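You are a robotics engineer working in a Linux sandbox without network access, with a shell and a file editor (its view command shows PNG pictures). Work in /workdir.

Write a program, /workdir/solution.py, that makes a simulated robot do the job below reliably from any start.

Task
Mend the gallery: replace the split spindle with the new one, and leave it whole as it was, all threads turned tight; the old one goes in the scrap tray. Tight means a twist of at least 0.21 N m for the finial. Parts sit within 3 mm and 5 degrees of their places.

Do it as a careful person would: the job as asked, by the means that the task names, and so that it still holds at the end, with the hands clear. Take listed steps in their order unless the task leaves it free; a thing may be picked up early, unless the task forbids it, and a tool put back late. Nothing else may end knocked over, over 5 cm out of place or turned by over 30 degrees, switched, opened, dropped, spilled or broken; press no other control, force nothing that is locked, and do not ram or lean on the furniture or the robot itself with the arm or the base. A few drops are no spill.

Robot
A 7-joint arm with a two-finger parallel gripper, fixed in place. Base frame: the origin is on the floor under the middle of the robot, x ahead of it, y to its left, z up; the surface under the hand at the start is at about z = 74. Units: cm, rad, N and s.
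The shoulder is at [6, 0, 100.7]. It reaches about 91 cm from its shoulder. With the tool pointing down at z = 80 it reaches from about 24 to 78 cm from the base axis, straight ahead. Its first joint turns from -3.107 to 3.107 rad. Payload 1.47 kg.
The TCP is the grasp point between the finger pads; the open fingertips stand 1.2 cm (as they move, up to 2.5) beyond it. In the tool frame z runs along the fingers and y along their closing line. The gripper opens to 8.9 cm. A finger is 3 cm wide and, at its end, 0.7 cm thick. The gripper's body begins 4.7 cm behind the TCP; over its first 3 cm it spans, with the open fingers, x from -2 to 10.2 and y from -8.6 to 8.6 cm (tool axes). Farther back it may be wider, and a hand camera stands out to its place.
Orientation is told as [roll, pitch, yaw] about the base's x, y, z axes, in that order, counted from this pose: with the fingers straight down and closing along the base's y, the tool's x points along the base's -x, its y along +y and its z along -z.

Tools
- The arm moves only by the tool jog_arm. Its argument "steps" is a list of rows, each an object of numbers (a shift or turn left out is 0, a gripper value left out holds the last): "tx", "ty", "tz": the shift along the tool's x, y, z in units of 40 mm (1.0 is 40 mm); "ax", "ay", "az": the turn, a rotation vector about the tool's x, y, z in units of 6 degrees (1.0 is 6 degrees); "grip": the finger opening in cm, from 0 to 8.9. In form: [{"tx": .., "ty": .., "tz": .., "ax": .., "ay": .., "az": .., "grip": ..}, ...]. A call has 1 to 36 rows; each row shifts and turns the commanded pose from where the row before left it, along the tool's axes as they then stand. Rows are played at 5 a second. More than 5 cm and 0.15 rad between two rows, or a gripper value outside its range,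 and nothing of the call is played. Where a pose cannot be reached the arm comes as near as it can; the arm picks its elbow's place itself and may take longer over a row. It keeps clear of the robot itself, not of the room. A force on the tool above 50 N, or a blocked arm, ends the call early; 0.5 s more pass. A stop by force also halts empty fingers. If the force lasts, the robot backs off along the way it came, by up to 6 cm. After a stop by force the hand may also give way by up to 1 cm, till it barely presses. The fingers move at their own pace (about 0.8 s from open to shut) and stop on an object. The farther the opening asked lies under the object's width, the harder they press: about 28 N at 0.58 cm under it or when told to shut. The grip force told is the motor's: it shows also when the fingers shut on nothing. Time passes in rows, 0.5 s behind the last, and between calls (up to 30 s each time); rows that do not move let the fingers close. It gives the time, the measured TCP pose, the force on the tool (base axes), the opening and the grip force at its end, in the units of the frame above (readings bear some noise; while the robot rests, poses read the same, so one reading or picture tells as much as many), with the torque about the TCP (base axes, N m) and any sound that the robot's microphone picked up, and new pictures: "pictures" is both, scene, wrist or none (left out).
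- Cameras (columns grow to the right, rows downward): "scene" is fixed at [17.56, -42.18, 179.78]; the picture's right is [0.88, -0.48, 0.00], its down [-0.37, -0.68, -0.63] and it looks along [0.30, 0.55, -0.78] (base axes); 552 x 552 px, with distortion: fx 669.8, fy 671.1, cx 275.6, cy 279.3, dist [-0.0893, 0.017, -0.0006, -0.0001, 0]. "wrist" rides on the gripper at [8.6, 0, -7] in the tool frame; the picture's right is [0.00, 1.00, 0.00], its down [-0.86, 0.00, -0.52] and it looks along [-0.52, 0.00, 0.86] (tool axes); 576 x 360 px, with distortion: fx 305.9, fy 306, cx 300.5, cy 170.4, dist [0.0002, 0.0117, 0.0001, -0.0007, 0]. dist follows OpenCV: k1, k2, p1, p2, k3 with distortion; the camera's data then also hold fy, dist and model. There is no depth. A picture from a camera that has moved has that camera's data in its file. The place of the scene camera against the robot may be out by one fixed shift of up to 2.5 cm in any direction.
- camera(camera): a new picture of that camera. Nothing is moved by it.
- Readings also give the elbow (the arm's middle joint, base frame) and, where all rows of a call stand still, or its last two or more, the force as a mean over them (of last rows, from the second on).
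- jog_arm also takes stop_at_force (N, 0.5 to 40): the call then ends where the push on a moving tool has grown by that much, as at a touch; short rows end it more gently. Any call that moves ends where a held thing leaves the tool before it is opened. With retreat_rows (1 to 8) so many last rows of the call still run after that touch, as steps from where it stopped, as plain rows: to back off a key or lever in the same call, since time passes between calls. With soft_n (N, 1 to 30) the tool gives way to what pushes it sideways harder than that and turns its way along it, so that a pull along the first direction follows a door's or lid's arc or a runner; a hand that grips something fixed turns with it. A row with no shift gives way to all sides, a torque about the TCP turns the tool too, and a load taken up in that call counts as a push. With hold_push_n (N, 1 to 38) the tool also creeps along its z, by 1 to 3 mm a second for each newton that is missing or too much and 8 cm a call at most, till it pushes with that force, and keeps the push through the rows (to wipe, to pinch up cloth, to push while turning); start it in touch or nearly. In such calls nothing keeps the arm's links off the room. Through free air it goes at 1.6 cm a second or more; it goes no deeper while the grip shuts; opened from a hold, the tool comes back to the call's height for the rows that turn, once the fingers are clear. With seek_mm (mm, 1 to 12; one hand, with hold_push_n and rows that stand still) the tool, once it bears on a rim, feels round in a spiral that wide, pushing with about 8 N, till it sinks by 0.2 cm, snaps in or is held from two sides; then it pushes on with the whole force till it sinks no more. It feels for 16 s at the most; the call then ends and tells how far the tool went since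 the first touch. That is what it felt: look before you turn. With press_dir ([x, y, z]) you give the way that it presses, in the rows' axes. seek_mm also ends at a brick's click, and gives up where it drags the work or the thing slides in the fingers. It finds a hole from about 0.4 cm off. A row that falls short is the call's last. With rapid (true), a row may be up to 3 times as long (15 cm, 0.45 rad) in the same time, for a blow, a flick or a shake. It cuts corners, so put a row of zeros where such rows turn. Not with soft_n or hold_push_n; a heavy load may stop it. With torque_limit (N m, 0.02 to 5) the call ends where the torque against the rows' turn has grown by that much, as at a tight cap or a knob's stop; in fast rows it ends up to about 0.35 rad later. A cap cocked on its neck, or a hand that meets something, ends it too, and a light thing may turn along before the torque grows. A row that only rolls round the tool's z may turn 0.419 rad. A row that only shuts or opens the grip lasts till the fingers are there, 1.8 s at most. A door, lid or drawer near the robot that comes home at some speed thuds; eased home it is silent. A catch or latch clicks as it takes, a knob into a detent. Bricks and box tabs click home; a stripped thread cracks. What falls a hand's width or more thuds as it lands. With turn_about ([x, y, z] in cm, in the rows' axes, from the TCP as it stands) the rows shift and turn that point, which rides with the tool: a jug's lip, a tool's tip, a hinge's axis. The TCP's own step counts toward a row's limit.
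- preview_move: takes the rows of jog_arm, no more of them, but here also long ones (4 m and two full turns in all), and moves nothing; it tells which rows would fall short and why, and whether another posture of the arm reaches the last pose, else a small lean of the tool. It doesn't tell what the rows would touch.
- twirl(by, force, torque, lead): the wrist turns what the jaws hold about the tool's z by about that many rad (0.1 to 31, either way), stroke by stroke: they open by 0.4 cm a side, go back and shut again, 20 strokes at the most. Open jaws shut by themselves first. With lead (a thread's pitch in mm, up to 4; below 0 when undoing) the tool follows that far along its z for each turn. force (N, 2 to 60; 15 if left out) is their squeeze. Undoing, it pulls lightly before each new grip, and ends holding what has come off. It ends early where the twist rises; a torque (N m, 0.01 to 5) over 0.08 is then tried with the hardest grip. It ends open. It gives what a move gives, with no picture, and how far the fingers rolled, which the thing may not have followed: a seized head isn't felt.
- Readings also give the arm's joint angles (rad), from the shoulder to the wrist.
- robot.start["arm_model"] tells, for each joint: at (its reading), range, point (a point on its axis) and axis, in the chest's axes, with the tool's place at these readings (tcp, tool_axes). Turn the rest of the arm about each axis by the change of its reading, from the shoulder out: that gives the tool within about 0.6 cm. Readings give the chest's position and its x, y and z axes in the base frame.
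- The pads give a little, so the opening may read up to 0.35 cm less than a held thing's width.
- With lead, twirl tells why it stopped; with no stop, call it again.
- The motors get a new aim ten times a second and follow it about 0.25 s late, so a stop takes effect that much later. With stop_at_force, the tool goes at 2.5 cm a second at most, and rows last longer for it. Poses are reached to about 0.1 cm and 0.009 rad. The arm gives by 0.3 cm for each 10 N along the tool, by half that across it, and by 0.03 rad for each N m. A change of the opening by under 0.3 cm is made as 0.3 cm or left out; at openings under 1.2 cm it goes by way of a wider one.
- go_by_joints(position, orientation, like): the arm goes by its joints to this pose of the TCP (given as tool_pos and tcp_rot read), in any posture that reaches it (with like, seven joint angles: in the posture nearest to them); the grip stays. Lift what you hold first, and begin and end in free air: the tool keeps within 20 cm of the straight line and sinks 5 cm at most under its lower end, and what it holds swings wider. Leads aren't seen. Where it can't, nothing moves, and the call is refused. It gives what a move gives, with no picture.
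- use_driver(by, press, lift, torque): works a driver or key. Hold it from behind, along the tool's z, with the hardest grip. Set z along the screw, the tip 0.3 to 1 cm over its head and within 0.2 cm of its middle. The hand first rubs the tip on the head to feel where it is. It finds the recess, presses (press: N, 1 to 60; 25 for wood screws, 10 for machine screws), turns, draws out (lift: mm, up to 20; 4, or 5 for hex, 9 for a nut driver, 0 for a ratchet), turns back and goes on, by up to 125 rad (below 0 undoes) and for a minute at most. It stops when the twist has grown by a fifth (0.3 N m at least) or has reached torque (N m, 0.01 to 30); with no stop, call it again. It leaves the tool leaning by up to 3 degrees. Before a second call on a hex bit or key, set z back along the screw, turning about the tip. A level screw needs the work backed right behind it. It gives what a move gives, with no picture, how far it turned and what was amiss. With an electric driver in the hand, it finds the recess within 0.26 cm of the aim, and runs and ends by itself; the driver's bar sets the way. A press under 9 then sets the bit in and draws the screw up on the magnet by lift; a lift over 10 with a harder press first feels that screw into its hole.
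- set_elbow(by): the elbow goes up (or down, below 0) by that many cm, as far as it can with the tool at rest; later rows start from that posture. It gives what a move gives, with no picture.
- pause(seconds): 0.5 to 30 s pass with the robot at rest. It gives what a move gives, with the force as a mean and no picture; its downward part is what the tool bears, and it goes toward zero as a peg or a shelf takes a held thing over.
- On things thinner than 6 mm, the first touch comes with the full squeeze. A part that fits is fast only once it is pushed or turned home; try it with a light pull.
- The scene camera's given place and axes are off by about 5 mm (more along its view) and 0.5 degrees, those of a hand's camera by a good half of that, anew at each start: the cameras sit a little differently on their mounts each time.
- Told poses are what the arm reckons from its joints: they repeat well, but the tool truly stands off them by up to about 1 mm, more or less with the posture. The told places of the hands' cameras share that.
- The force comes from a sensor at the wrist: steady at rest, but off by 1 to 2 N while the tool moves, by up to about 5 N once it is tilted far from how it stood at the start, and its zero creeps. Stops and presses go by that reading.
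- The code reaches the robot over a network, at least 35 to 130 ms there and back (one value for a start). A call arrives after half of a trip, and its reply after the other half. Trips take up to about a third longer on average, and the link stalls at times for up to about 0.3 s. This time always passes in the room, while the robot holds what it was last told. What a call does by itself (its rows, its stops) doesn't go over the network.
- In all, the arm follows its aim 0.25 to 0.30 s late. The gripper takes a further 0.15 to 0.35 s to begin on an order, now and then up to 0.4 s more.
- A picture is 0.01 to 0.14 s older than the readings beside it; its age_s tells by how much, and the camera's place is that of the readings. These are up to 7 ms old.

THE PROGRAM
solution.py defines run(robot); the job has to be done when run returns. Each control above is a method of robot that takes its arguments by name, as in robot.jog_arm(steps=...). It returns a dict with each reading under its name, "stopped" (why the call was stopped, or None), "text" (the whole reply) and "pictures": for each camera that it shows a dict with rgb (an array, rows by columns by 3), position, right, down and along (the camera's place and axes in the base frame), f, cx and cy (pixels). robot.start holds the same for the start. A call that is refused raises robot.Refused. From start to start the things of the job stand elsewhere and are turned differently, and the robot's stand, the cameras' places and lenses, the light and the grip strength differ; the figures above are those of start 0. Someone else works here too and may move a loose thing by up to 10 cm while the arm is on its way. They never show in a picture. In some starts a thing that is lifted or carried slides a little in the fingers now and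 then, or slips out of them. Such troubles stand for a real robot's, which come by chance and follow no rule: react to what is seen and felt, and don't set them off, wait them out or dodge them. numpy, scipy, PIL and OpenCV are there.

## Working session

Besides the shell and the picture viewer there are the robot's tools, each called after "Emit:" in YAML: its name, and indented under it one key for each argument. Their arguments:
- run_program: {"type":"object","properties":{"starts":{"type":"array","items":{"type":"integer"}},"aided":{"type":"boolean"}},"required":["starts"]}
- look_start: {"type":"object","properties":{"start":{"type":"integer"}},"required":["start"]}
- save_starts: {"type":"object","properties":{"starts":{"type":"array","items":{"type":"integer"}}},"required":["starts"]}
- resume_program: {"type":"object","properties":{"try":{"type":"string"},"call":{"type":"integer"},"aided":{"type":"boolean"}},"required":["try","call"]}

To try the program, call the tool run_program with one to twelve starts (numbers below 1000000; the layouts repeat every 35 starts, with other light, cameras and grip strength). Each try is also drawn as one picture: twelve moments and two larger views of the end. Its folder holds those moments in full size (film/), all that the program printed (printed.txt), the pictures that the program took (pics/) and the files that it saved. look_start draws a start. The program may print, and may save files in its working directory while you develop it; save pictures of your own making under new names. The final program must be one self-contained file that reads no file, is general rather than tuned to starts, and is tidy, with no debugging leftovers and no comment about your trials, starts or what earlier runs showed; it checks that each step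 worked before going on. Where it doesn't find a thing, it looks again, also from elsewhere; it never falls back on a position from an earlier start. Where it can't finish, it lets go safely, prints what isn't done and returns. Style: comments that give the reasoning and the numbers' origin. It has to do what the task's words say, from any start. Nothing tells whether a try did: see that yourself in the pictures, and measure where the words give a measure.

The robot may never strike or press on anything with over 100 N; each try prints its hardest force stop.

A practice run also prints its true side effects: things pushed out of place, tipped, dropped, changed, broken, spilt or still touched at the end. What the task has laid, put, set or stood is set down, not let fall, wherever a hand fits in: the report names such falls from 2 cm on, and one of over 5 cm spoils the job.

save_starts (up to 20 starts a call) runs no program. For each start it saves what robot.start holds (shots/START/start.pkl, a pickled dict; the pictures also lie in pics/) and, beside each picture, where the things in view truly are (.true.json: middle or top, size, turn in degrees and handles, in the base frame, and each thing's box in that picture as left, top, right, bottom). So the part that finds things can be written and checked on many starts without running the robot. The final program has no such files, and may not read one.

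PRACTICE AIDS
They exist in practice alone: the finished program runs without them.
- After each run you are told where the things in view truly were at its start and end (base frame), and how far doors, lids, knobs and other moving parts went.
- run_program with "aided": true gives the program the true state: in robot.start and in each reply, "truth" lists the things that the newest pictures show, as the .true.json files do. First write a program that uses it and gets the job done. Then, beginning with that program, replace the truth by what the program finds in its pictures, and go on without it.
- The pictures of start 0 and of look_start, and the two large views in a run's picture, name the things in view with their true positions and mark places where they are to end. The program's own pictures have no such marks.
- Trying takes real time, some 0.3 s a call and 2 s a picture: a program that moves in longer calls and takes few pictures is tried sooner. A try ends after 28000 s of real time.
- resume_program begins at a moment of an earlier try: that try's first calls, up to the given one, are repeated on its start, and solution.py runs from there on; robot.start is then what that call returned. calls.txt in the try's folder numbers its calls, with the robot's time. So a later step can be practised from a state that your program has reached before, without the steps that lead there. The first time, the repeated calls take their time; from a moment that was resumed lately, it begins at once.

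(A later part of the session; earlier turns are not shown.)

View /tmp/m.png

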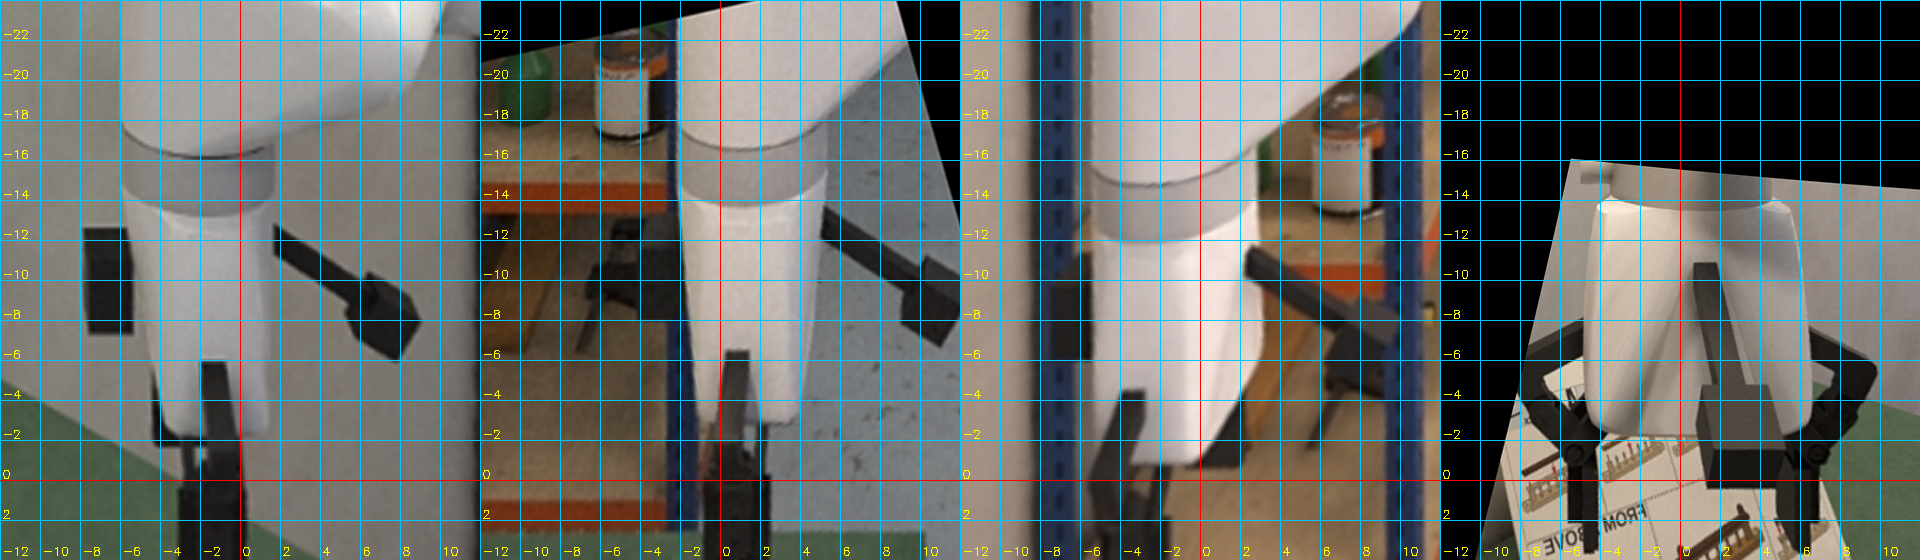

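```bash
cd /workdir/dev && cat > aided.py <<'E'
import numpy as np, pickle
from scipy.spatial.transform import Rotation as Rot
UP=np.array([0,0,1.]); R0=np.diag([-1.,1.,-1.]); SH=np.array([6,0,100.7]); rad=np.radians
def heading(a): return np.array([np.cos(a),np.sin(a),0])
def frame(az,lean=0.0):
    d=heading(az); z=-UP*np.cos(lean)+d*np.sin(lean); x=d*np.cos(lean)+UP*np.sin(lean)
    return np.column_stack([x,np.cross(z,x),z])
def radial(p): return np.arctan2(p[1]-SH[1],p[0]-SH[0])
def stretch(p,R):
    w=p-24.67*R[:,2]-SH; a=w@R[:,2]; return np.hypot(a,np.linalg.norm(w-a*R[:,2])-7.6)
def least_lean(ps,az,lo=0):
    for l in range(lo,75,2):
        if all(stretch(p,frame(az,rad(l)))<63.6 for p in ps): return rad(l)
class Arm:
    def __init__(s,robot):
        s.rb=robot; s.r=robot.start; s.p,s.R=s.meas(); s.k=0
    def meas(s): return np.array(s.r['tool_pos']),Rot.from_euler('xyz',s.r['tcp_rot']).as_matrix()@R0
    def log(s,tag):
        r=s.r; p,R=s.meas()
        extra=[l[:90] for l in r['text'].split('\n') if l.split(':')[0] not in ('t','tool_pos','tcp_rot','ft_force','moment','finger_gap','grip_force','joint angles','elbow','chest position','chest axes','pictures','mean force') and not l.startswith('joints allow')]
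        print(tag,r['t'],r['tool_pos'],'err',np.round(p-s.p,2),np.round(Rot.from_matrix(R@s.R.T).as_rotvec(),3),'F',r['ft_force'],'M',r['moment'],'gap',r['finger_gap'],r['grip_force'],extra or '')
    def follow(s,poses,grip=None,tag='go',**k):
        while poses:
            part,poses=poses[:36],poses[36:]
            rows=[]; p,R=s.p,s.R; path=[(p,R)]+part
            for q,S in part:
                t=R.T@(q-p)/4; a=np.degrees(Rot.from_matrix(R.T@S).as_rotvec())/6
                rows.append(dict(zip(('tx','ty','tz','ax','ay','az'),map(float,np.r_[t,a])))); p,R=q,S
            if grip is not None: rows[0]['grip']=grip
            s.r=s.rb.jog_arm(steps=rows,pictures='none',**k)
            if s.r['stopped']:
                mp,mR=s.meas(); c=[x for a,b in zip(path,path[1:]) for x in line(a,b,30)]
                s.p,s.R=min(c,key=lambda x:np.linalg.norm(x[0]-mp)+5*Rot.from_matrix(x[1].T@mR).magnitude())
                s.log(tag); return False
            s.p,s.R=p,R; s.log(tag)
        return True
    def move(s,p,R=None,step=4.0,**k):
        R=s.R if R is None else R; p=np.array(p,float)
        n=int(max(1,np.ceil(np.linalg.norm(p-s.p)/step),np.ceil(Rot.from_matrix(s.R.T@R).magnitude()/0.14)))
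        return s.follow(line((s.p,s.R),(p,R),n),**k)
    def grip(s,g): s.follow([(s.p,s.R)],grip=g,tag='grip')
    def hold(s): s.follow([(s.p,s.R)]*2,tag='hold')
    def joints(s,p,R,like=None):
        az=radial(p); rel=(np.arctan2(R[1,0],R[0,0])-az+np.pi)%(2*np.pi)-np.pi
        like=[az,0.3,0,1.6,0,1.2,-rel] if like is None else like
        s.r=s.rb.go_by_joints(position=[float(x) for x in p],orientation=[float(x) for x in Rot.from_matrix(R@R0).as_euler('xyz')],like=[float(x) for x in like])
        s.p,s.R=np.array(p,float),R; s.log('joints'); print('   q',s.r['joint angles'])
    def travel(s,p,R,z=95,**k):
        if s.p[2]<z-0.1: s.move([s.p[0],s.p[1],z],**k)
        if k.get('grip') is not None and abs(s.r['finger_gap']-k['grip'])>0.3: s.grip(k['grip'])
        s.joints(np.array([p[0],p[1],max(z,p[2])]),R)
        if p[2]<z: s.move(p,R)
    def pic(s,tag,cam='wrist'):
        r=s.rb.camera(camera=cam); s.truth=r.get('truth',[])
        pickle.dump(dict(tag=tag,pic=r['pictures'][cam],truth=s.truth,r={k:v for k,v in s.r.items() if k not in('pictures','truth','scene','wrist')}),open(f'v{s.k:03d}_{tag}.pkl','wb')); s.k+=1
        return r
    def find(s,name,near):
        c=[t for t in s.truth if t['name']==name and 'centre' in t]
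        if not c: print('NOT SEEN',name); return None
        t=min(c,key=lambda t:np.linalg.norm(np.array(t['centre'])-near)); return t
    def inhand(s,name,tag):
        s.pic(tag); t=s.find(name,s.p); p,R=s.meas()
        if t: print('HAND',tag,np.round(R.T@(np.array(t['centre'])-p),2),'yaw',round((t['yaw']-np.degrees(np.arctan2(R[1,0],R[0,0])))%180),'tilt',t['tilt'],'gap',s.r['finger_gap'])
        return t
def line(a,b,n):
    rv=Rot.from_matrix(a[1].T@b[1]).as_rotvec()
    return [(a[0]+(b[0]-a[0])*i/n,a[1]@Rot.from_rotvec(rv*i/n).as_matrix()) for i in range(1,n+1)]
def run(robot):
    a=Arm(robot); a.truth=robot.start['truth']
    cap=a.find('capping',np.zeros(3)); C=np.array(cap['centre']); C[2]=74; yaw=rad(cap['yaw'])
    U=heading(yaw); V=heading(yaw+np.pi/2); av=yaw+np.pi/2; au=yaw+np.pi
    G=lambda u,v,z:C+u*U+v*V+z*UP
    def view(tag,target,az,lean,dist,grip=8.9):
        R=frame(az,lean); along=R@np.array([-0.52,0,0.854]); cam=target-along*dist
        p=cam-R@np.array([8.6,0,-7]); print('stretch',round(stretch(p,R),1))
        a.travel(p,R,z=min(p[2],94),grip=grip); a.hold(); a.pic(tag)
    top=rad(31)
    view('over',G(0,-10,0),av,top,42)
    view('far',G(-22,-4,0),av,rad(45),32)
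    view('top',G(0,-2,9),av,top,24)
    view('side',G(0,-2,5),av,rad(72),27)
    view('endA',G(6,0,9),au,0,24)
    view('endB',G(-6,0,9),yaw,0,24)
    def plan(c):
        az=radial(c)
        if stretch(c+3.6*UP,frame(az))<63.8: return az,0.,2.55
        return az,rad(20),rad(60)
    def spin(c,az,lean,b0,b1,z0,z1,step=None,**k):
        step=step or (0.41 if lean==0 else 0.14)
        n=int(np.ceil(abs(b1-b0)/step)); P=[]
        for i in range(1,n+1):
            R=frame(az+b0+(b1-b0)*i/n,lean); P.append((c+UP*(z0+(z1-z0)*i/n)-R[:,2],R))
        return a.follow(P,**k)
    spots={'f0':G(21,-25,0),'f1':G(13,-26,0),'capping':G(7,-19,0),'top rail':G(7,-11,0)}
    spots['f0']=G(0,-26,0); spots['f1']=G(-8,-25,0)
    for i,u in enumerate((15,-15)):
        c=G(u,0,12.3); az,lean,H=plan(c); R=frame(az-H,lean)
        view(f'fin{i}',c,az,max(lean,rad(10)),17)
        a.travel(c-R[:,2]+4*UP,R,z=c[2]+6,grip=4.2); a.move(c-R[:,2],step=1,stop_at_force=6)
        z=0
        for k in range(30):
            a.grip(0); z1=z+2*H/2/np.pi*0.1
            spin(c,az,lean,-H,H,z,z1,tag='undo'); z=z1
            if z>0.57:
                p=a.p.copy()
                if a.move(p+0.9*UP,step=0.15,stop_at_force=4,tag='pull'): break
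                a.move(p)
            a.grip(3.7); spin(c,az,lean,H,-H,z,z,tag='back')
        print('turns',z*10)
        a.move(a.p+1.5*UP); a.inhand('finial','fin_up')
        s=spots[f'f{i}']; R=frame(radial(s),lean); p=s+2.5*UP-R[:,2]
        a.move(a.p+3*UP,frame(az,lean)) if lean else None
        a.travel(p+1.0*UP,R,z=92); a.inhand('finial','fin_arr')
        a.move(p-1*UP,step=0.2,stop_at_force=2); a.grip(4.2); a.move(a.p+6*UP); a.pic('fin_parked')
    Rp=frame(au)
    for name,z,w in (('capping',8.6,4),('top rail',7.4,3)):
        a.travel(G(0,0,z+2.65+3),Rp,z=92,grip=w+2); a.move(G(0,0,z+2.65),step=1,stop_at_force=6); a.grip(0); a.inhand(name,'plank_grip')
        a.move(G(0,0,15.5),step=0.4,stop_at_force=10); a.inhand(name,'plank_up')
        s=spots[name]; a.move(s+15.5*UP); a.move(s+3.6*UP); a.inhand(name,'plank_arr')
        a.move(s+2*UP,step=0.2,stop_at_force=3); a.grip(w+2); a.move(s+16*UP); a.pic('plank_parked')
        view('bare',G(0,-2,8),av,top,24)
    # old spindle
    c=G(5,0,7.3); l=least_lean([c+8*UP],av,-14); R=frame(av,l)
    a.travel(c+4*UP,R,z=92,grip=3.4); a.pic('old_hover'); a.move(c,step=1,stop_at_force=6); a.grip(0); a.inhand('split spindle','old_grip')
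    a.move(c+8*UP,step=0.5,stop_at_force=10); a.inhand('split spindle','old_up')
    a.travel(G(30,0,22),frame(av,top),z=96); a.inhand('split spindle','old_arr'); t=a.find('scrap tray',G(30,4,0)); T=np.array(t['centre']); T[2]=74.4; print('tray',t)
    R=frame(av,l+rad(60)); p=T-2.5*V+UP*5.5
    a.travel(p,R,z=90); a.pic('old_tray'); a.move(p-4*UP,step=0.3,stop_at_force=2); a.inhand('split spindle','old_down'); a.grip(3.0); a.move(a.p+12*UP); a.pic('old_laid')
    view('socket',G(5,0,2),av,top,20)
    # spare
    view('far2',G(-22,-4,0),av,rad(45),32)
    new=[t for t in a.truth if t['name']=='spindle' and abs((np.array(t['centre'])-C)@V)+max(0,abs((np.array(t['centre'])-C)@U)-12)>1][0]
    c=np.array(new['centre']); print('spare',c)
    for _ in range(3):
        g=c+2.8*UP; az=radial(g); l=least_lean([g,g+9*UP],az); R=frame(az,l); print('lean',l)
        a.travel(g+7*UP,R,z=94 if l else 92,grip=3.6) if stretch(g+13*UP,R)<64.3 else (a.travel(g+13*UP-3*heading(az),R,z=94,grip=3.6),a.move(g+7*UP))
        a.hold(); a.pic('spare_hover'); c2=np.array(a.find('spindle',c)['centre'])
        if np.linalg.norm(c2-c)<0.3: break
        print('MOVED',c,c2); c=c2
    a.move(g+3*UP); a.hold(); a.pic('spare_close'); print(a.find('spindle',c))
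    a.move(g,step=1,stop_at_force=6); a.grip(0); a.inhand('spindle','new_grip')
    a.move(g+8*UP,step=0.5,stop_at_force=10); a.inhand('spindle','new_up')
    a.move(a.p+4*UP-3*heading(az))
    R=frame(av,l); p=G(5,0,7.3); a.travel(p+3*UP,R,z=93); a.hold(); t=a.inhand('spindle','new_arr')
    a.move(p-0.4*UP,step=0.2,stop_at_force=4); a.inhand('spindle','new_in'); a.grip(3.2); a.move(a.p+9*UP); a.pic('new_done')
    for name,z,w in (('top rail',7.4,3),('capping',8.6,4)):
        s=spots[name]; view('plank_look',s-2*V,av,top,26); t=a.find(name,s); print('parked',t,s)
        for _ in range(3):
            s=np.array(t['centre']); s[2]=74; d=(rad(t['yaw'])-yaw+np.pi/2)%np.pi-np.pi/2
            a.travel(s+8*UP,frame(au+d),z=92,grip=w+2); a.hold(); a.pic('plank_hover'); t2=a.find(name,s)
            if np.linalg.norm(np.array(t2['centre'])-t['centre'])<0.3: break
            print('MOVED',t,t2); t=t2
        a.move(s+2.65*UP,step=1,stop_at_force=6); a.grip(0); a.inhand(name,'plank_grip2')
        a.move(s+15.5*UP); a.move(G(0,0,15.5),Rp); a.move(G(0,0,14.2)); a.inhand(name,'plank_arr2')
        a.move(G(0,0,z+2.2),step=0.2,stop_at_force=6); a.inhand(name,'plank_on'); a.grip(w+2); a.move(G(0,0,18)); a.pic('plank_done')
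    for i,u in enumerate((15,-15)):
        c=G(u,0,12.3); az,lean,H=plan(c); s=spots[f'f{i}']
        view('fin_look',s+2*UP,radial(s),rad(20),20); t=a.find('finial',s); print('parked',t,s)
        for _ in range(3):
            s=np.array(t['centre']); s[2]=74; R=frame(radial(s),lean); p=s+2.5*UP-R[:,2]
            a.travel(p+5*UP,R,z=90,grip=4.2); a.hold(); a.pic('fin_hover'); t2=a.find('finial',s)
            if np.linalg.norm(np.array(t2['centre'])-t['centre'])<0.3: break
            print('MOVED',t,t2); t=t2
        a.move(p,step=1,stop_at_force=6); a.grip(0); a.inhand('finial','fin_grip2')
        R=frame(az+H,lean); p=c-R[:,2]; a.move(a.p+12*UP); a.travel(p+2*UP,R,z=91); a.hold(); a.inhand('finial','fin_arr2')
        a.move(p,step=0.1,stop_at_force=3); a.inhand('finial','fin_on'); z=a.p[2]-p[2]-0.03; z0=z; print('touch at',z)
        done=False
        for k in range(30):
            z1=z-2*H/2/np.pi*0.1
            ok=spin(c,az,lean,H,-H,z,z1,step=None if z0-z1<0.52 else 0.14,tag='screw',torque_limit=0.1); 
            if not ok:
                b=(np.arctan2(a.R[1,0],a.R[0,0])-az+np.pi)%(2*np.pi)-np.pi; z-=(H-b)/2/np.pi*0.1; print('turns',(z0-z)*10); a.hold(); a.inhand('finial','fin_stop')
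                for j in range(15):
                    if a.r['moment'][2]>0.3: done=True; break
                    spin(c,az,lean,b,b-0.04,z,z,tag='snug'); b-=0.04
                a.inhand('finial','fin_tight'); print(a.find('finial',c)); break
            z=z1
            a.grip(3.7); spin(c,az,lean,-H,H,z,z,tag='back'); a.grip(0)
        a.grip(4.2); a.move(a.p+3.5*UP)
        a.move(a.p+4*UP-3*heading(az))
    view('final',G(0,-2,5),av,rad(72),27)
E
cp aided.py ../solution.py
```

```text
(no output)
```

Emit:
run_program:
  starts: [23,17]
  aided: true

```text
start 23: the program crashed; ended at 12 s after 10 calls; force stops 0; side effects: none; picture: runs/010_start23/film.png
truly, at the start (base frame, cm): spindle middle [63.0, 41.0, 78.5], turned -90.0 degrees; spindle middle [63.0, 36.0, 78.5], turned -90.0 degrees; spindle middle [63.0, 31.0, 78.5], turned -90.0 degrees; spindle middle [67.9, 58.8, 78.7], turned -105.0 degrees; spindle middle [63.0, 21.0, 78.5], turned -90.0 degrees; top rail middle [63.0, 31.0, 82.0], turned -90.0 degrees; capping middle [63.0, 31.0, 83.2], turned -90.0 degrees; finial middle [63.0, 46.0, 85.7], turned -90.0 degrees; finial middle [63.0, 16.0, 85.7], turned -90.0 degrees; split spindle middle [63.0, 26.0, 78.5], turned -90.0 degrees; scrap tray top [67.0, 1.0, 74.4], turned -90.0 degrees
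truly, at the end (base frame, cm): spindle middle [63.0, 41.0, 78.5], turned -90.0 degrees; spindle middle [63.0, 36.0, 78.5], turned -90.0 degrees; spindle middle [63.0, 31.0, 78.5], turned -90.0 degrees; spindle middle [67.9, 58.8, 78.7], turned -105.0 degrees; spindle middle [63.0, 21.0, 78.5], turned -90.0 degrees; top rail middle [63.0, 31.0, 82.0], turned -90.0 degrees; capping middle [63.0, 31.0, 83.2], turned -90.0 degrees; finial middle [63.0, 46.0, 85.7], turned -90.0 degrees; finial middle [63.0, 16.0, 85.7], turned -90.0 degrees; split spindle middle [63.0, 26.0, 78.5], turned -90.0 degrees; scrap tray top [67.0, 1.0, 74.4], turned -90.0 degrees; spindle block middle [67.9, 58.8, 75.2], turned -100.0 degrees; scrap tray middle [67.0, 1.0, 75.7], turned -90.0 degrees; leaflet middle [94.5, 23.8, 87.3], turned -79.0 degrees
stretch 43.3
joints 4.7 [49.5, 31.04, 105.52] err [ 0.02  0.04 -0.04] [-0.002  0.001  0.005] F [-0.1, 0.0, -0.1] M [-0.01, -0.02, 0.0] gap 8.87 0.1 
   q [0.583, -0.108, 0.145, 2.066, -0.464, 0.819, 0.983]
hold 5.8 [49.5, 31.03, 105.55] err [ 0.02  0.03 -0.01] [-0.002  0.001  0.005] F [-0.1, 0.0, -0.2] M [0.0, -0.02, 0.01] gap 8.87 0.1 
stretch 52.9
joints 7.8 [50.35, 52.95, 94.12] err [ 0.04 -0.05  0.06] [ 0.     0.    -0.007] F [0.1, 0.1, -0.4] M [-0.01, -0.04, 0.0] gap 8.87 0.2 
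   q [1.501, 0.621, -0.614, 1.607, -0.55, 0.654, 1.442]
hold 8.9 [50.31, 52.98, 94.09] err [-0.   -0.02  0.03] [ 0.     0.001 -0.005] F [0.0, -0.1, -0.4] M [0.01, -0.05, 0.0] gap 8.87 0.0 
stretch 44.8
joints 10.9 [57.34, 30.99, 96.57] err [-0.03 -0.01  0.  ] [ 0.003  0.002 -0.002] F [0.0, -0.1, 0.0] M [0.02, -0.01, 0.0] gap 8.87 0.0 
   q [0.548, 0.176, 0.063, 1.995, -0.572, 0.59, 1.028]
hold 11.9 [57.37, 31.01, 96.54] err [-0.    0.01 -0.03] [ 0.003  0.003 -0.002] F [-0.1, 0.2, -0.2] M [-0.03, -0.04, -0.01] gap 8.87 0.1 
stretch 29.7
Traceback (most recent call last):
  File "solution.py", line 81, in run
    view('side',G(0,-2,5),av,rad(72),27)
    ~~~~^^^^^^^^^^^^^^^^^^^^^^^^^^^^^^^^
  File "solution.py", line 76, in view
    a.travel(p,R,z=min(p[2],94),grip=grip); a.hold(); a.pic(tag)
    ~~~~~~~~^^^^^^^^^^^^^^^^^^^^^^^^^^^^^^
  File "solution.py", line 51, in travel
    s.joints(np.array([p[0],p[1],max(z,p[2])]),R)
    ~~~~~~~~^^^^^^^^^^^^^^^^^^^^^^^^^^^^^^^^^^^^^
  File "solution.py", line 46, in joints
    s.r=s.rb.go_by_joints(position=[float(x) for x in p],orientation=[float(x) for x in Rot.from_matrix(R@R0).as_euler('xyz')],like=[float(x) for x in like])
        ~~~~~~~~~~~~~~~~~^^^^^^^^^^^^^^^^^^^^^^^^^^^^^^^^^^^^^^^^^^^^^^^^^^^^^^^^^^^^^^^^^^^^^^^^^^^^^^^^^^^^^^^^^^^^^^^^^^^^^^^^^^^^^^^^^^^^^^^^^^^^^^^^^^^^
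Refused: it found no way there; nothing moved

start 17: the program crashed; ended at 13 s after 10 calls; force stops 0; side effects: none; picture: runs/010_start17/film.png
truly, at the start (base frame, cm): spindle middle [48.0, 31.0, 78.5], turned -90.0 degrees; spindle middle [48.0, 26.0, 78.5], turned -90.0 degrees; spindle middle [48.0, 21.0, 78.5], turned -90.0 degrees; spindle middle [39.8, 51.4, 78.7], turned -108.0 degrees; spindle middle [48.0, 11.0, 78.5], turned -90.0 degrees; top rail middle [48.0, 21.0, 82.0], turned -90.0 degrees; capping middle [48.0, 21.0, 83.2], turned -90.0 degrees; finial middle [48.0, 36.0, 85.7], turned -90.0 degrees; finial middle [48.0, 6.0, 85.7], turned -90.0 degrees; split spindle middle [48.0, 16.0, 78.5], turned -90.0 degrees; scrap tray top [52.0, -9.0, 74.4], turned -90.0 degrees
truly, at the end (base frame, cm): spindle middle [48.0, 31.0, 78.5], turned -90.0 degrees; spindle middle [48.0, 26.0, 78.5], turned -90.0 degrees; spindle middle [48.0, 21.0, 78.5], turned -90.0 degrees; spindle middle [39.8, 51.4, 78.7], turned -108.0 degrees; spindle middle [48.0, 11.0, 78.5], turned -90.0 degrees; top rail middle [48.0, 21.0, 82.0], turned -90.0 degrees; capping middle [48.0, 21.0, 83.2], turned -90.0 degrees; finial middle [48.0, 36.0, 85.7], turned -90.0 degrees; finial middle [48.0, 6.0, 85.7], turned -90.0 degrees; split spindle middle [48.0, 16.0, 78.5], turned -90.0 degrees; scrap tray top [52.0, -9.0, 74.4], turned -90.0 degrees; spindle block middle [39.8, 51.4, 75.2], turned -103.0 degrees; scrap tray middle [52.0, -9.0, 75.7], turned -90.0 degrees; leaflet middle [78.8, 29.6, 87.3], turned -107.0 degrees
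stretch 30.1
joints 4.7 [34.48, 21.01, 105.52] err [-0.    0.01 -0.04] [-0.003 -0.004  0.002] F [0.2, -0.2, 0.2] M [0.02, 0.05, 0.02] gap 8.89 0.0 
   q [0.813, -0.747, 0.033, 2.573, -0.456, 0.986, 1.031]
hold 5.7 [34.49, 21.02, 105.54] err [ 0.01  0.02 -0.02] [-0.003 -0.004  0.002] F [0.1, -0.2, 0.2] M [0.03, 0.03, 0.02] gap 8.89 0.0 
stretch 38.3
joints 8.3 [35.34, 42.99, 94.06] err [ 0.03 -0.01  0.  ] [-0.001  0.003 -0.001] F [0.1, -0.4, 0.3] M [0.04, 0.04, 0.04] gap 8.89 0.1 
   q [1.319, 0.07, -0.119, 2.203, -1.038, 0.859, 1.915]
hold 9.3 [35.34, 43.0, 94.07] err [0.03 0.   0.01] [-0.001  0.003 -0.001] F [0.2, -0.5, 0.2] M [0.05, 0.04, 0.05] gap 8.89 0.0 
stretch 28.3
joints 10.8 [42.37, 20.88, 96.57] err [-0.   -0.12  0.  ] [0.003 0.002 0.001] F [-0.1, -0.6, 0.5] M [0.06, 0.04, 0.04] gap 8.89 0.0 
   q [1.248, -0.506, -0.585, 2.583, -0.939, 0.756, 1.299]
hold 12.6 [42.34, 21.0, 96.56] err [-0.03  0.   -0.01] [0.002 0.    0.001] F [0.0, -0.2, 0.3] M [0.02, 0.03, 0.02] gap 8.89 0.1 
stretch 14.2
Traceback (most recent call last):
  File "solution.py", line 81, in run
    view('side',G(0,-2,5),av,rad(72),27)
    ~~~~^^^^^^^^^^^^^^^^^^^^^^^^^^^^^^^^
  File "solution.py", line 76, in view
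    a.travel(p,R,z=min(p[2],94),grip=grip); a.hold(); a.pic(tag)
    ~~~~~~~~^^^^^^^^^^^^^^^^^^^^^^^^^^^^^^
  File "solution.py", line 51, in travel
    s.joints(np.array([p[0],p[1],max(z,p[2])]),R)
    ~~~~~~~~^^^^^^^^^^^^^^^^^^^^^^^^^^^^^^^^^^^^^
  File "solution.py", line 46, in joints
    s.r=s.rb.go_by_joints(position=[float(x) for x in p],orientation=[float(x) for x in Rot.from_matrix(R@R0).as_euler('xyz')],like=[float(x) for x in like])
        ~~~~~~~~~~~~~~~~~^^^^^^^^^^^^^^^^^^^^^^^^^^^^^^^^^^^^^^^^^^^^^^^^^^^^^^^^^^^^^^^^^^^^^^^^^^^^^^^^^^^^^^^^^^^^^^^^^^^^^^^^^^^^^^^^^^^^^^^^^^^^^^^^^^^^
Refused: it found no way there; nothing moved
```

```bash
cd /workdir/runs; ls; for d in 010* 011*; do echo $d; grep -E 'HAND|MOVED|turns|NOT|Trace|Error|touch|parked|lean' $d/printed.txt | cut -c1-150; done
```

```text
002_start1
004_start0
005_start0
006_start0
007_start0
008_start0
009_start23
010_start17
010_start23
010_start17
Traceback (most recent call last):
010_start23
Traceback (most recent call last):
011*grep: 011*/printed.txt: No such file or directory
```

```bash
cd /workdir/dev && sed -i "/view('side'/d; s/view('final',G(0,-2,5),av,rad(72),27)/view('final',G(0,-2,9),av,top,24)/" aided.py && cp aided.py ../solution.py
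```

```text
(no output)
```

Emit:
run_program:
  starts: [23,17,2,9]
  aided: true

```text
start 23: the program ran to its end; ended at 865 s after 479 calls; force stops 0; side effects: none; picture: runs/011_start23/film.png
truly, at the start (base frame, cm): spindle middle [63.0, 41.0, 78.5], turned -90.0 degrees; spindle middle [63.0, 36.0, 78.5], turned -90.0 degrees; spindle middle [63.0, 31.0, 78.5], turned -90.0 degrees; spindle middle [67.9, 58.8, 78.7], turned -105.0 degrees; spindle middle [63.0, 21.0, 78.5], turned -90.0 degrees; top rail middle [63.0, 31.0, 82.0], turned -90.0 degrees; capping middle [63.0, 31.0, 83.2], turned -90.0 degrees; finial middle [63.0, 46.0, 85.7], turned -90.0 degrees; finial middle [63.0, 16.0, 85.7], turned -90.0 degrees; split spindle middle [63.0, 26.0, 78.5], turned -90.0 degrees; scrap tray top [67.0, 1.0, 74.4], turned -90.0 degrees
truly, at the end (base frame, cm): spindle middle [63.0, 41.0, 78.5], turned -90.0 degrees; spindle middle [63.0, 36.0, 78.5], turned -90.0 degrees; spindle middle [63.0, 31.0, 78.5], turned -90.0 degrees; spindle middle [63.0, 26.0, 78.5], turned -147.0 degrees; spindle middle [63.0, 21.0, 78.5], turned -90.0 degrees; top rail middle [63.1, 31.0, 82.0], turned -90.0 degrees; capping middle [63.1, 31.1, 83.2], turned -90.0 degrees; finial middle [63.0, 46.0, 86.1], turned 169.0 degrees; finial middle [63.0, 16.0, 85.7], turned 56.0 degrees; split spindle middle [65.2, 0.9, 75.3], turned -90.0 degrees; scrap tray top [67.1, 1.0, 74.4], turned -90.0 degrees; spindle block middle [67.9, 58.8, 75.2], turned -100.0 degrees; scrap tray middle [67.1, 1.0, 75.7], turned -90.0 degrees; leaflet middle [94.5, 23.8, 87.3], turned -79.0 degrees
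46.3 [62.17, 46.43, 87.85] err [-0.53  0.27  0.28] [ 0.006 -0.006  0.003] F [4.3, 3.3, -0.4] M [0.04, 0.09, 0.09] gap 2.73 28.0 
snug 847.1 [62.19, 46.47, 87.84] err [-0.51  0.3   0.27] [ 0.005 -0.008  0.005] F [4.3, 3.3, -0.4] M [0.03, 0.05, 0.08] gap 2.73 27.6 
snug 848.0 [62.21, 46.49, 87.84] err [-0.5   0.31  0.27] [ 0.006 -0.008  0.003] F [8.2, 6.2, -0.4] M [0.0, 0.08, 0.12] gap 2.73 27.8 
snug 848.8 [62.22, 46.52, 87.84] err [-0.5   0.33  0.27] [ 0.007 -0.01   0.007] F [8.5, 6.2, -0.4] M [0.0, 0.09, 0.12] gap 2.73 28.0 
snug 849.7 [62.25, 46.53, 87.83] err [-0.47  0.33  0.26] [ 0.008 -0.012  0.003] F [9.4, 6.8, -0.5] M [0.02, 0.1, 0.12] gap 2.73 27.9 
snug 850.5 [62.28, 46.56, 87.83] err [-0.45  0.35  0.26] [ 0.006 -0.01   0.003] F [5.7, 5.0, -0.3] M [0.19, -0.02, 0.09] gap 2.73 27.8 
snug 851.4 [62.3, 46.57, 87.83] err [-0.44  0.35  0.26] [ 0.009 -0.012  0.009] F [12.7, 11.7, -0.5] M [0.03, -0.02, 0.17] gap 2.73 27.6 
snug 852.2 [62.3, 46.57, 87.83] err [-0.45  0.34  0.26] [ 0.01  -0.013  0.04 ] F [15.1, 11.8, -0.5] M [0.08, 0.04, 0.2] gap 2.73 28.0 
snug 853.1 [62.3, 46.58, 87.82] err [-0.46  0.34  0.25] [ 0.014 -0.018  0.062] F [20.2, 15.9, -0.6] M [0.12, -0.04, 0.26] gap 2.67 27.9 
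snug 854.4 [62.3, 46.58, 87.81] err [-0.47  0.33  0.24] [ 0.021 -0.025  0.075] F [24.7, 20.9, -0.4] M [0.2, -0.13, 0.32] gap 2.67 28.0 
HAND fin_tight [ 0.26 -0.01  1.92] yaw 27 tilt 0 gap 2.67
{'name': 'finial', 'centre': [63.0, 46.0, 86.1], 'size': [2.8, 2.7, 3.9], 'yaw': 163.0, 'tilt': 0, 'foot_top_z': [84.1, 88.0]}
grip 857.0 [62.31, 46.6, 87.83] err [-0.46  0.35  0.26] [ 0.022 -0.025  0.082] F [0.3, -0.7, -0.5] M [0.08, 0.02, 0.02] gap 4.19 0.1 
go 857.9 [62.31, 46.6, 87.82] err [-0.46  0.35 -3.25] [ 0.022 -0.025  0.082] F [0.3, -0.7, -0.5] M [0.08, 0.02, 0.02] gap 4.19 0.2 ['out of reach, approached as far as the arm can: row 1 (row 1: the arm is stretched; short ']
go 859.7 [60.04, 44.35, 91.7] err [-0.4  -0.02 -3.37] [ 0.022 -0.025  0.082] F [0.2, -0.5, -0.4] M [0.08, 0.02, 0.01] gap 4.19 0.0 
stretch 44.8
grip 862.2 [59.96, 44.41, 91.76] err [-0.48  0.04 -3.31] [ 0.022 -0.025  0.084] F [0.1, -0.6, -0.7] M [0.08, -0.01, 0.01] gap 8.87 0.1 
joints 864.2 [57.35, 31.0, 96.62] err [-0.02  0.    0.05] [ 0.003 -0.002 -0.   ] F [0.6, -0.6, -0.6] M [0.08, 0.04, 0.04] gap 8.87 0.1 
   q [0.564, 0.175, 0.045, 1.997, -0.576, 0.586, 1.031]
hold 865.2 [57.38, 31.01, 96.52] err [ 0.01  0.01 -0.05] [ 0.003  0.    -0.003] F [0.5, -0.9, -0.4] M [0.12, 0.04, 0.07] gap 8.87 0.1

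start 17: the program crashed; ended at 521 s after 317 calls; force stops 0; side effects: none; picture: runs/011_start17/film.png
truly, at the start (base frame, cm): spindle middle [48.0, 31.0, 78.5], turned -90.0 degrees; spindle middle [48.0, 26.0, 78.5], turned -90.0 degrees; spindle middle [48.0, 21.0, 78.5], turned -90.0 degrees; spindle middle [39.8, 51.4, 78.7], turned -108.0 degrees; spindle middle [48.0, 11.0, 78.5], turned -90.0 degrees; top rail middle [48.0, 21.0, 82.0], turned -90.0 degrees; capping middle [48.0, 21.0, 83.2], turned -90.0 degrees; finial middle [48.0, 36.0, 85.7], turned -90.0 degrees; finial middle [48.0, 6.0, 85.7], turned -90.0 degrees; split spindle middle [48.0, 16.0, 78.5], turned -90.0 degrees; scrap tray top [52.0, -9.0, 74.4], turned -90.0 degrees
truly, at the end (base frame, cm): spindle middle [48.0, 31.0, 78.5], turned -90.0 degrees; spindle middle [48.0, 26.0, 78.5], turned -90.0 degrees; spindle middle [48.0, 21.0, 78.5], turned -90.0 degrees; spindle middle [48.0, 16.0, 78.5], turned -164.0 degrees; spindle middle [48.0, 11.0, 78.5], turned -90.0 degrees; top rail middle [48.1, 21.0, 82.0], turned -90.0 degrees; capping middle [48.0, 20.9, 83.2], turned -90.0 degrees; finial middle [23.0, 29.0, 75.9], turned -38.0 degrees; finial middle [48.0, 6.0, 85.7], turned 167.0 degrees; split spindle middle [50.5, -9.0, 75.3], turned -90.0 degrees; scrap tray top [52.0, -9.0, 74.4], turned -90.0 degrees; scrap tray middle [52.0, -9.0, 75.7], turned -90.0 degrees; leaflet middle [78.8, 29.6, 87.3], turned -107.0 degrees
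8, -0.7, -0.3] M [0.09, 0.11, 0.26] gap 2.68 27.7 
snug 514.5 [48.03, 6.04, 87.68] err [ 0.03  0.04 -0.17] [-0.003  0.     0.007] F [0.7, -0.7, -0.3] M [0.0, 0.07, 0.27] gap 2.73 28.2 
snug 515.3 [48.03, 6.04, 87.68] err [ 0.03  0.04 -0.17] [-0.003  0.     0.01 ] F [0.9, -0.9, -0.3] M [0.0, 0.06, 0.23] gap 2.73 27.4 
snug 516.1 [48.04, 6.04, 87.68] err [ 0.04  0.04 -0.17] [-0.003  0.     0.013] F [0.8, -0.8, -0.3] M [0.16, 0.12, 0.32] gap 2.73 27.7 
HAND fin_tight [-0.05  0.    1.98] yaw 131 tilt 0 gap 2.73
{'name': 'finial', 'centre': [48.0, 6.0, 85.7], 'size': [2.8, 2.7, 3.9], 'yaw': 168.0, 'tilt': 0, 'foot_top_z': [83.8, 87.7]}
grip 517.3 [48.04, 6.04, 87.68] err [ 0.04  0.04 -0.17] [-0.003  0.    -0.006] F [0.6, -0.5, -0.3] M [0.07, 0.1, -0.01] gap 4.2 0.0 
go 518.1 [48.01, 6.05, 91.21] err [ 0.01  0.05 -0.14] [-0.003  0.    -0.006] F [0.2, -0.4, -0.2] M [0.07, 0.04, -0.01] gap 4.2 0.1 
go 519.1 [44.96, 5.61, 95.16] err [-0.07  0.03 -0.19] [-0.003  0.    -0.006] F [0.4, -0.5, -0.2] M [0.07, 0.07, -0.01] gap 4.2 0.0 
stretch 17.3
grip 520.5 [44.97, 5.58, 95.24] err [-0.06  0.   -0.11] [-0.002 -0.    -0.003] F [0.7, -0.4, -0.1] M [0.06, 0.11, -0.01] gap 8.84 0.1 
Traceback (most recent call last):
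  File "solution.py", line 157, in run
    view('fin_look',s+2*UP,radial(s),rad(20),20); t=a.find('finial',s); print('parked',t,s)
    ~~~~^^^^^^^^^^^^^^^^^^^^^^^^^^^^^^^^^^^^^^^^
  File "solution.py", line 76, in view
    a.travel(p,R,z=min(p[2],94),grip=grip); a.hold(); a.pic(tag)
    ~~~~~~~~^^^^^^^^^^^^^^^^^^^^^^^^^^^^^^
  File "solution.py", line 51, in travel
    s.joints(np.array([p[0],p[1],max(z,p[2])]),R)
    ~~~~~~~~^^^^^^^^^^^^^^^^^^^^^^^^^^^^^^^^^^^^^
  File "solution.py", line 46, in joints
    s.r=s.rb.go_by_joints(position=[float(x) for x in p],orientation=[float(x) for x in Rot.from_matrix(R@R0).as_euler('xyz')],like=[float(x) for x in like])
        ~~~~~~~~~~~~~~~~~^^^^^^^^^^^^^^^^^^^^^^^^^^^^^^^^^^^^^^^^^^^^^^^^^^^^^^^^^^^^^^^^^^^^^^^^^^^^^^^^^^^^^^^^^^^^^^^^^^^^^^^^^^^^^^^^^^^^^^^^^^^^^^^^^^^^
Refused: it found no way there; nothing moved

start 2: the program crashed; ended at 536 s after 275 calls; force stops 0; side effects: split spindle is still touched; picture: runs/011_start2/film.png
truly, at the start (base frame, cm): spindle middle [73.5, -1.4, 78.5], turned -135.0 degrees; spindle middle [70.0, -4.9, 78.5], turned -135.0 degrees; spindle middle [66.5, -8.5, 78.5], turned -135.0 degrees; spindle middle [86.5, 3.5, 78.7], turned -140.0 degrees; spindle middle [59.4, -15.5, 78.5], turned -135.0 degrees; top rail middle [66.5, -8.5, 82.0], turned -135.0 degrees; capping middle [66.5, -8.5, 83.2], turned -135.0 degrees; finial middle [77.1, 2.1, 85.7], turned -135.0 degrees; finial middle [55.9, -19.1, 85.7], turned -135.0 degrees; split spindle middle [62.9, -12.0, 78.5], turned -135.0 degrees; scrap tray top [48.1, -32.5, 74.4], turned -135.0 degrees; scrap tray middle [48.1, -32.5, 75.7], turned -135.0 degrees
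truly, at the end (base frame, cm): spindle middle [73.5, -1.4, 78.5], turned -135.0 degrees; spindle middle [70.0, -4.9, 78.5], turned -135.0 degrees; spindle middle [66.5, -8.5, 78.5], turned -135.0 degrees; spindle middle [86.5, 3.5, 78.7], turned -140.0 degrees; spindle middle [59.4, -15.5, 78.5], turned -135.0 degrees; top rail middle [53.7, -5.7, 74.6], turned -135.0 degrees; capping middle [48.1, 0.0, 74.6], turned -135.0 degrees; finial middle [78.5, 9.8, 75.3], turned 43.0 degrees; finial middle [48.1, 9.9, 75.9], turned -73.0 degrees; split spindle middle [46.7, -31.0, 94.0], turned -135.0 degrees; scrap tray top [48.1, -32.5, 74.4], turned -135.0 degrees; scrap tray middle [48.1, -32.5, 75.7], turned -135.0 degrees
0.2, -1.0, 0.9] M [0.09, -0.04, -0.03] gap 3.35 0.1 
   q [-0.253, 0.607, -0.009, 1.309, 0.131, 1.442, 0.494]
go 524.5 [62.96, -12.01, 85.32] err [-0.    0.03  0.02] [ 0.003 -0.    -0.002] F [0.6, -0.7, 1.1] M [0.08, 0.05, -0.01] gap 3.35 0.0 
go 526.8 [62.92, -11.99, 81.26] err [-0.04  0.05 -0.04] [ 0.003 -0.    -0.002] F [0.6, -0.9, 0.5] M [0.11, 0.07, 0.0] gap 3.35 0.1 
grip 528.2 [62.92, -11.99, 81.26] err [-0.04  0.05 -0.04] [ 0.003 -0.    -0.002] F [0.6, -0.9, 0.6] M [0.11, 0.06, 0.0] gap 1.56 27.7 
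HAND old_grip [0.67 0.03 2.68] yaw 90 tilt 0 gap 1.56
go 532.1 [62.95, -12.04, 89.37] err [-0.01 -0.    0.07] [ 0.003 -0.    -0.002] F [0.6, -0.4, 0.3] M [0.05, 0.07, 0.0] gap 1.56 28.0 
HAND old_up [0.75 0.01 2.67] yaw 90 tilt 0 gap 1.56
go 533.2 [62.88, -12.04, 95.89] err [-0.08 -0.   -0.11] [ 0.002  0.005 -0.002] F [0.5, -0.8, -0.6] M [0.12, 0.1, -0.01] gap 1.56 27.9 
joints 535.6 [45.28, -29.65, 95.92] err [-0.01  0.06 -0.08] [ 0.005 -0.004  0.   ] F [0.4, -0.1, 0.1] M [0.02, 0.04, 0.0] gap 1.56 28.0 
   q [0.202, -0.278, -0.853, 2.457, -0.693, 0.403, 0.679]
HAND old_arr [ 0.64 -0.04  2.74] yaw 90 tilt 45 gap 1.56
tray {'name': 'scrap tray', 'centre': [48.1, -32.5, 75.7], 'size': [11.0, 15.0, 3.5], 'yaw': -135.0, 'tilt': 0, 'foot_top_z': [74.0, 77.5]}
Traceback (most recent call last):
  File "solution.py", line 127, in run
    a.travel(p,R,z=90); a.pic('old_tray'); a.move(p-4*UP,step=0.3,stop_at_force=2); a.inhand('split spindle','old_down'); a.grip(3.0); a.move(a.p+12*UP); a.pic('old_laid')
    ~~~~~~~~^^^^^^^^^^
  File "solution.py", line 51, in travel
    s.joints(np.array([p[0],p[1],max(z,p[2])]),R)
    ~~~~~~~~^^^^^^^^^^^^^^^^^^^^^^^^^^^^^^^^^^^^^
  File "solution.py", line 46, in joints
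    s.r=s.rb.go_by_joints(position=[float(x) for x in p],orientation=[float(x) for x in Rot.from_matrix(R@R0).as_euler('xyz')],like=[float(x) for x in like])
        ~~~~~~~~~~~~~~~~~^^^^^^^^^^^^^^^^^^^^^^^^^^^^^^^^^^^^^^^^^^^^^^^^^^^^^^^^^^^^^^^^^^^^^^^^^^^^^^^^^^^^^^^^^^^^^^^^^^^^^^^^^^^^^^^^^^^^^^^^^^^^^^^^^^^^
Refused: it found no way there; nothing moved

start 9: the program ran to its end; ended at 626 s after 388 calls; force stops 0; side effects: none; picture: runs/011_start9/film.png
truly, at the start (base frame, cm): spindle middle [58.0, 41.0, 78.5], turned -90.0 degrees; spindle middle [58.0, 36.0, 78.5], turned -90.0 degrees; spindle middle [58.0, 31.0, 78.5], turned -90.0 degrees; spindle middle [69.1, 51.5, 78.7], turned -96.0 degrees; spindle middle [58.0, 21.0, 78.5], turned -90.0 degrees; top rail middle [58.0, 31.0, 82.0], turned -90.0 degrees; capping middle [58.0, 31.0, 83.2], turned -90.0 degrees; finial middle [58.0, 46.0, 85.7], turned -90.0 degrees; finial middle [58.0, 16.0, 85.7], turned -90.0 degrees; split spindle middle [58.0, 26.0, 78.5], turned -90.0 degrees; scrap tray top [62.0, 1.0, 74.4], turned -90.0 degrees; scrap tray middle [62.0, 1.0, 75.7], turned -90.0 degrees
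truly, at the end (base frame, cm): spindle middle [58.0, 41.0, 78.5], turned -90.0 degrees; spindle middle [58.0, 36.0, 78.5], turned -90.0 degrees; spindle middle [58.0, 31.0, 78.5], turned -90.0 degrees; spindle middle [58.0, 26.0, 78.5], turned -135.0 degrees; spindle middle [58.0, 21.0, 78.5], turned -90.0 degrees; top rail middle [58.1, 31.0, 82.0], turned -90.0 degrees; capping middle [58.1, 31.0, 83.2], turned -90.0 degrees; finial middle [58.0, 46.0, 85.7], turned 78.0 degrees; finial middle [58.0, 16.0, 85.7], turned 81.0 degrees; split spindle middle [60.5, 1.0, 75.3], turned -90.0 degrees; scrap tray top [62.1, 1.0, 74.4], turned -90.0 degrees; spindle block middle [69.1, 51.5, 75.2], turned -91.0 degrees; leaflet middle [84.5, 38.2, 87.3], turned -92.0 degrees; scrap tray middle [62.1, 1.0, 75.7], turned -90.0 degrees
.4 [57.97, 46.0, 87.07] err [-0.03  0.   -0.24] [0.    0.001 0.013] F [-0.3, -0.4, 0.3] M [0.02, 0.13, 0.2] gap 2.75 21.0 
snug 609.2 [57.97, 46.01, 87.07] err [-0.03  0.01 -0.24] [0.001 0.002 0.013] F [0.3, 0.1, -0.2] M [-0.01, -0.05, 0.23] gap 2.75 21.4 
snug 610.1 [57.97, 46.02, 87.07] err [-0.03  0.02 -0.24] [0.001 0.002 0.018] F [-0.1, -0.6, 0.1] M [0.01, -0.04, 0.21] gap 2.75 20.5 
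snug 611.0 [57.98, 46.03, 87.07] err [-0.02  0.03 -0.24] [0.001 0.002 0.011] F [-0.2, -0.5, 0.3] M [0.01, -0.04, 0.19] gap 2.72 21.2 
snug 611.8 [57.99, 46.02, 87.07] err [-0.01  0.02 -0.24] [0.003 0.001 0.011] F [-0.1, -0.3, -0.2] M [0.03, -0.03, 0.15] gap 2.72 20.7 
snug 612.6 [57.99, 46.02, 87.07] err [-0.01  0.02 -0.24] [0.003 0.001 0.011] F [-0.1, -0.4, -0.4] M [0.05, -0.02, 0.2] gap 2.72 20.6 
snug 613.4 [57.99, 46.02, 87.07] err [-0.01  0.02 -0.24] [0.003 0.001 0.014] F [0.1, -0.3, 0.1] M [0.03, 0.02, 0.24] gap 2.69 21.3 
snug 614.2 [57.99, 46.03, 87.07] err [-0.01  0.03 -0.24] [0.003 0.001 0.017] F [0.3, -0.3, -0.1] M [0.09, 0.0, 0.25] gap 2.69 20.8 
snug 615.0 [57.99, 46.03, 87.06] err [-0.01  0.03 -0.25] [0.003 0.    0.021] F [0.2, -0.2, -0.2] M [0.06, -0.01, 0.29] gap 2.69 20.9 
snug 615.8 [57.99, 46.03, 87.06] err [-0.01  0.03 -0.25] [0.003 0.    0.019] F [0.0, -0.4, 0.0] M [0.02, 0.06, 0.25] gap 2.72 20.6 
snug 616.6 [57.99, 46.03, 87.06] err [-0.01  0.03 -0.25] [0.003 0.    0.015] F [0.1, -0.2, 0.1] M [0.0, -0.06, 0.34] gap 2.72 21.2 
HAND fin_tight [-0.02  0.03  1.36] yaw 29 tilt 0 gap 2.72
{'name': 'finial', 'centre': [58.0, 46.0, 85.7], 'size': [2.8, 2.7, 3.9], 'yaw': 78.0, 'tilt': 0, 'foot_top_z': [83.8, 87.7]}
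grip 617.9 [57.99, 46.03, 87.06] err [-0.01  0.03 -0.25] [0.003 0.    0.007] F [-0.1, -0.2, 0.2] M [0.03, -0.03, 0.0] gap 4.16 0.1 
go 619.5 [57.95, 46.02, 90.47] err [-0.05  0.02 -0.34] [0.003 0.    0.007] F [-0.1, -0.2, -0.2] M [0.03, -0.02, 0.01] gap 4.16 0.0 
go 621.3 [55.77, 44.04, 94.53] err [ 0.02  0.03 -0.28] [0.003 0.    0.007] F [0.1, 0.1, -0.5] M [-0.01, 0.0, 0.0] gap 4.16 0.1 
stretch 41.2
grip 622.9 [55.78, 44.04, 94.54] err [ 0.03  0.03 -0.27] [0.003 0.    0.007] F [0.0, 0.0, -0.4] M [0.0, -0.02, 0.0] gap 8.9 0.0 
joints 625.1 [52.36, 31.06, 96.59] err [-0.01  0.06  0.02] [ 0.003 -0.002  0.   ] F [-0.4, -0.2, -0.1] M [0.01, -0.08, 0.03] gap 8.9 0.2 
   q [0.693, 0.052, -0.028, 2.142, -0.604, 0.59, 1.115]
hold 626.1 [52.38, 31.05, 96.51] err [ 0.01  0.05 -0.06] [0.002 0.    0.001] F [-0.4, -0.2, 0.1] M [0.01, -0.05, 0.02] gap 8.9 0.1
```

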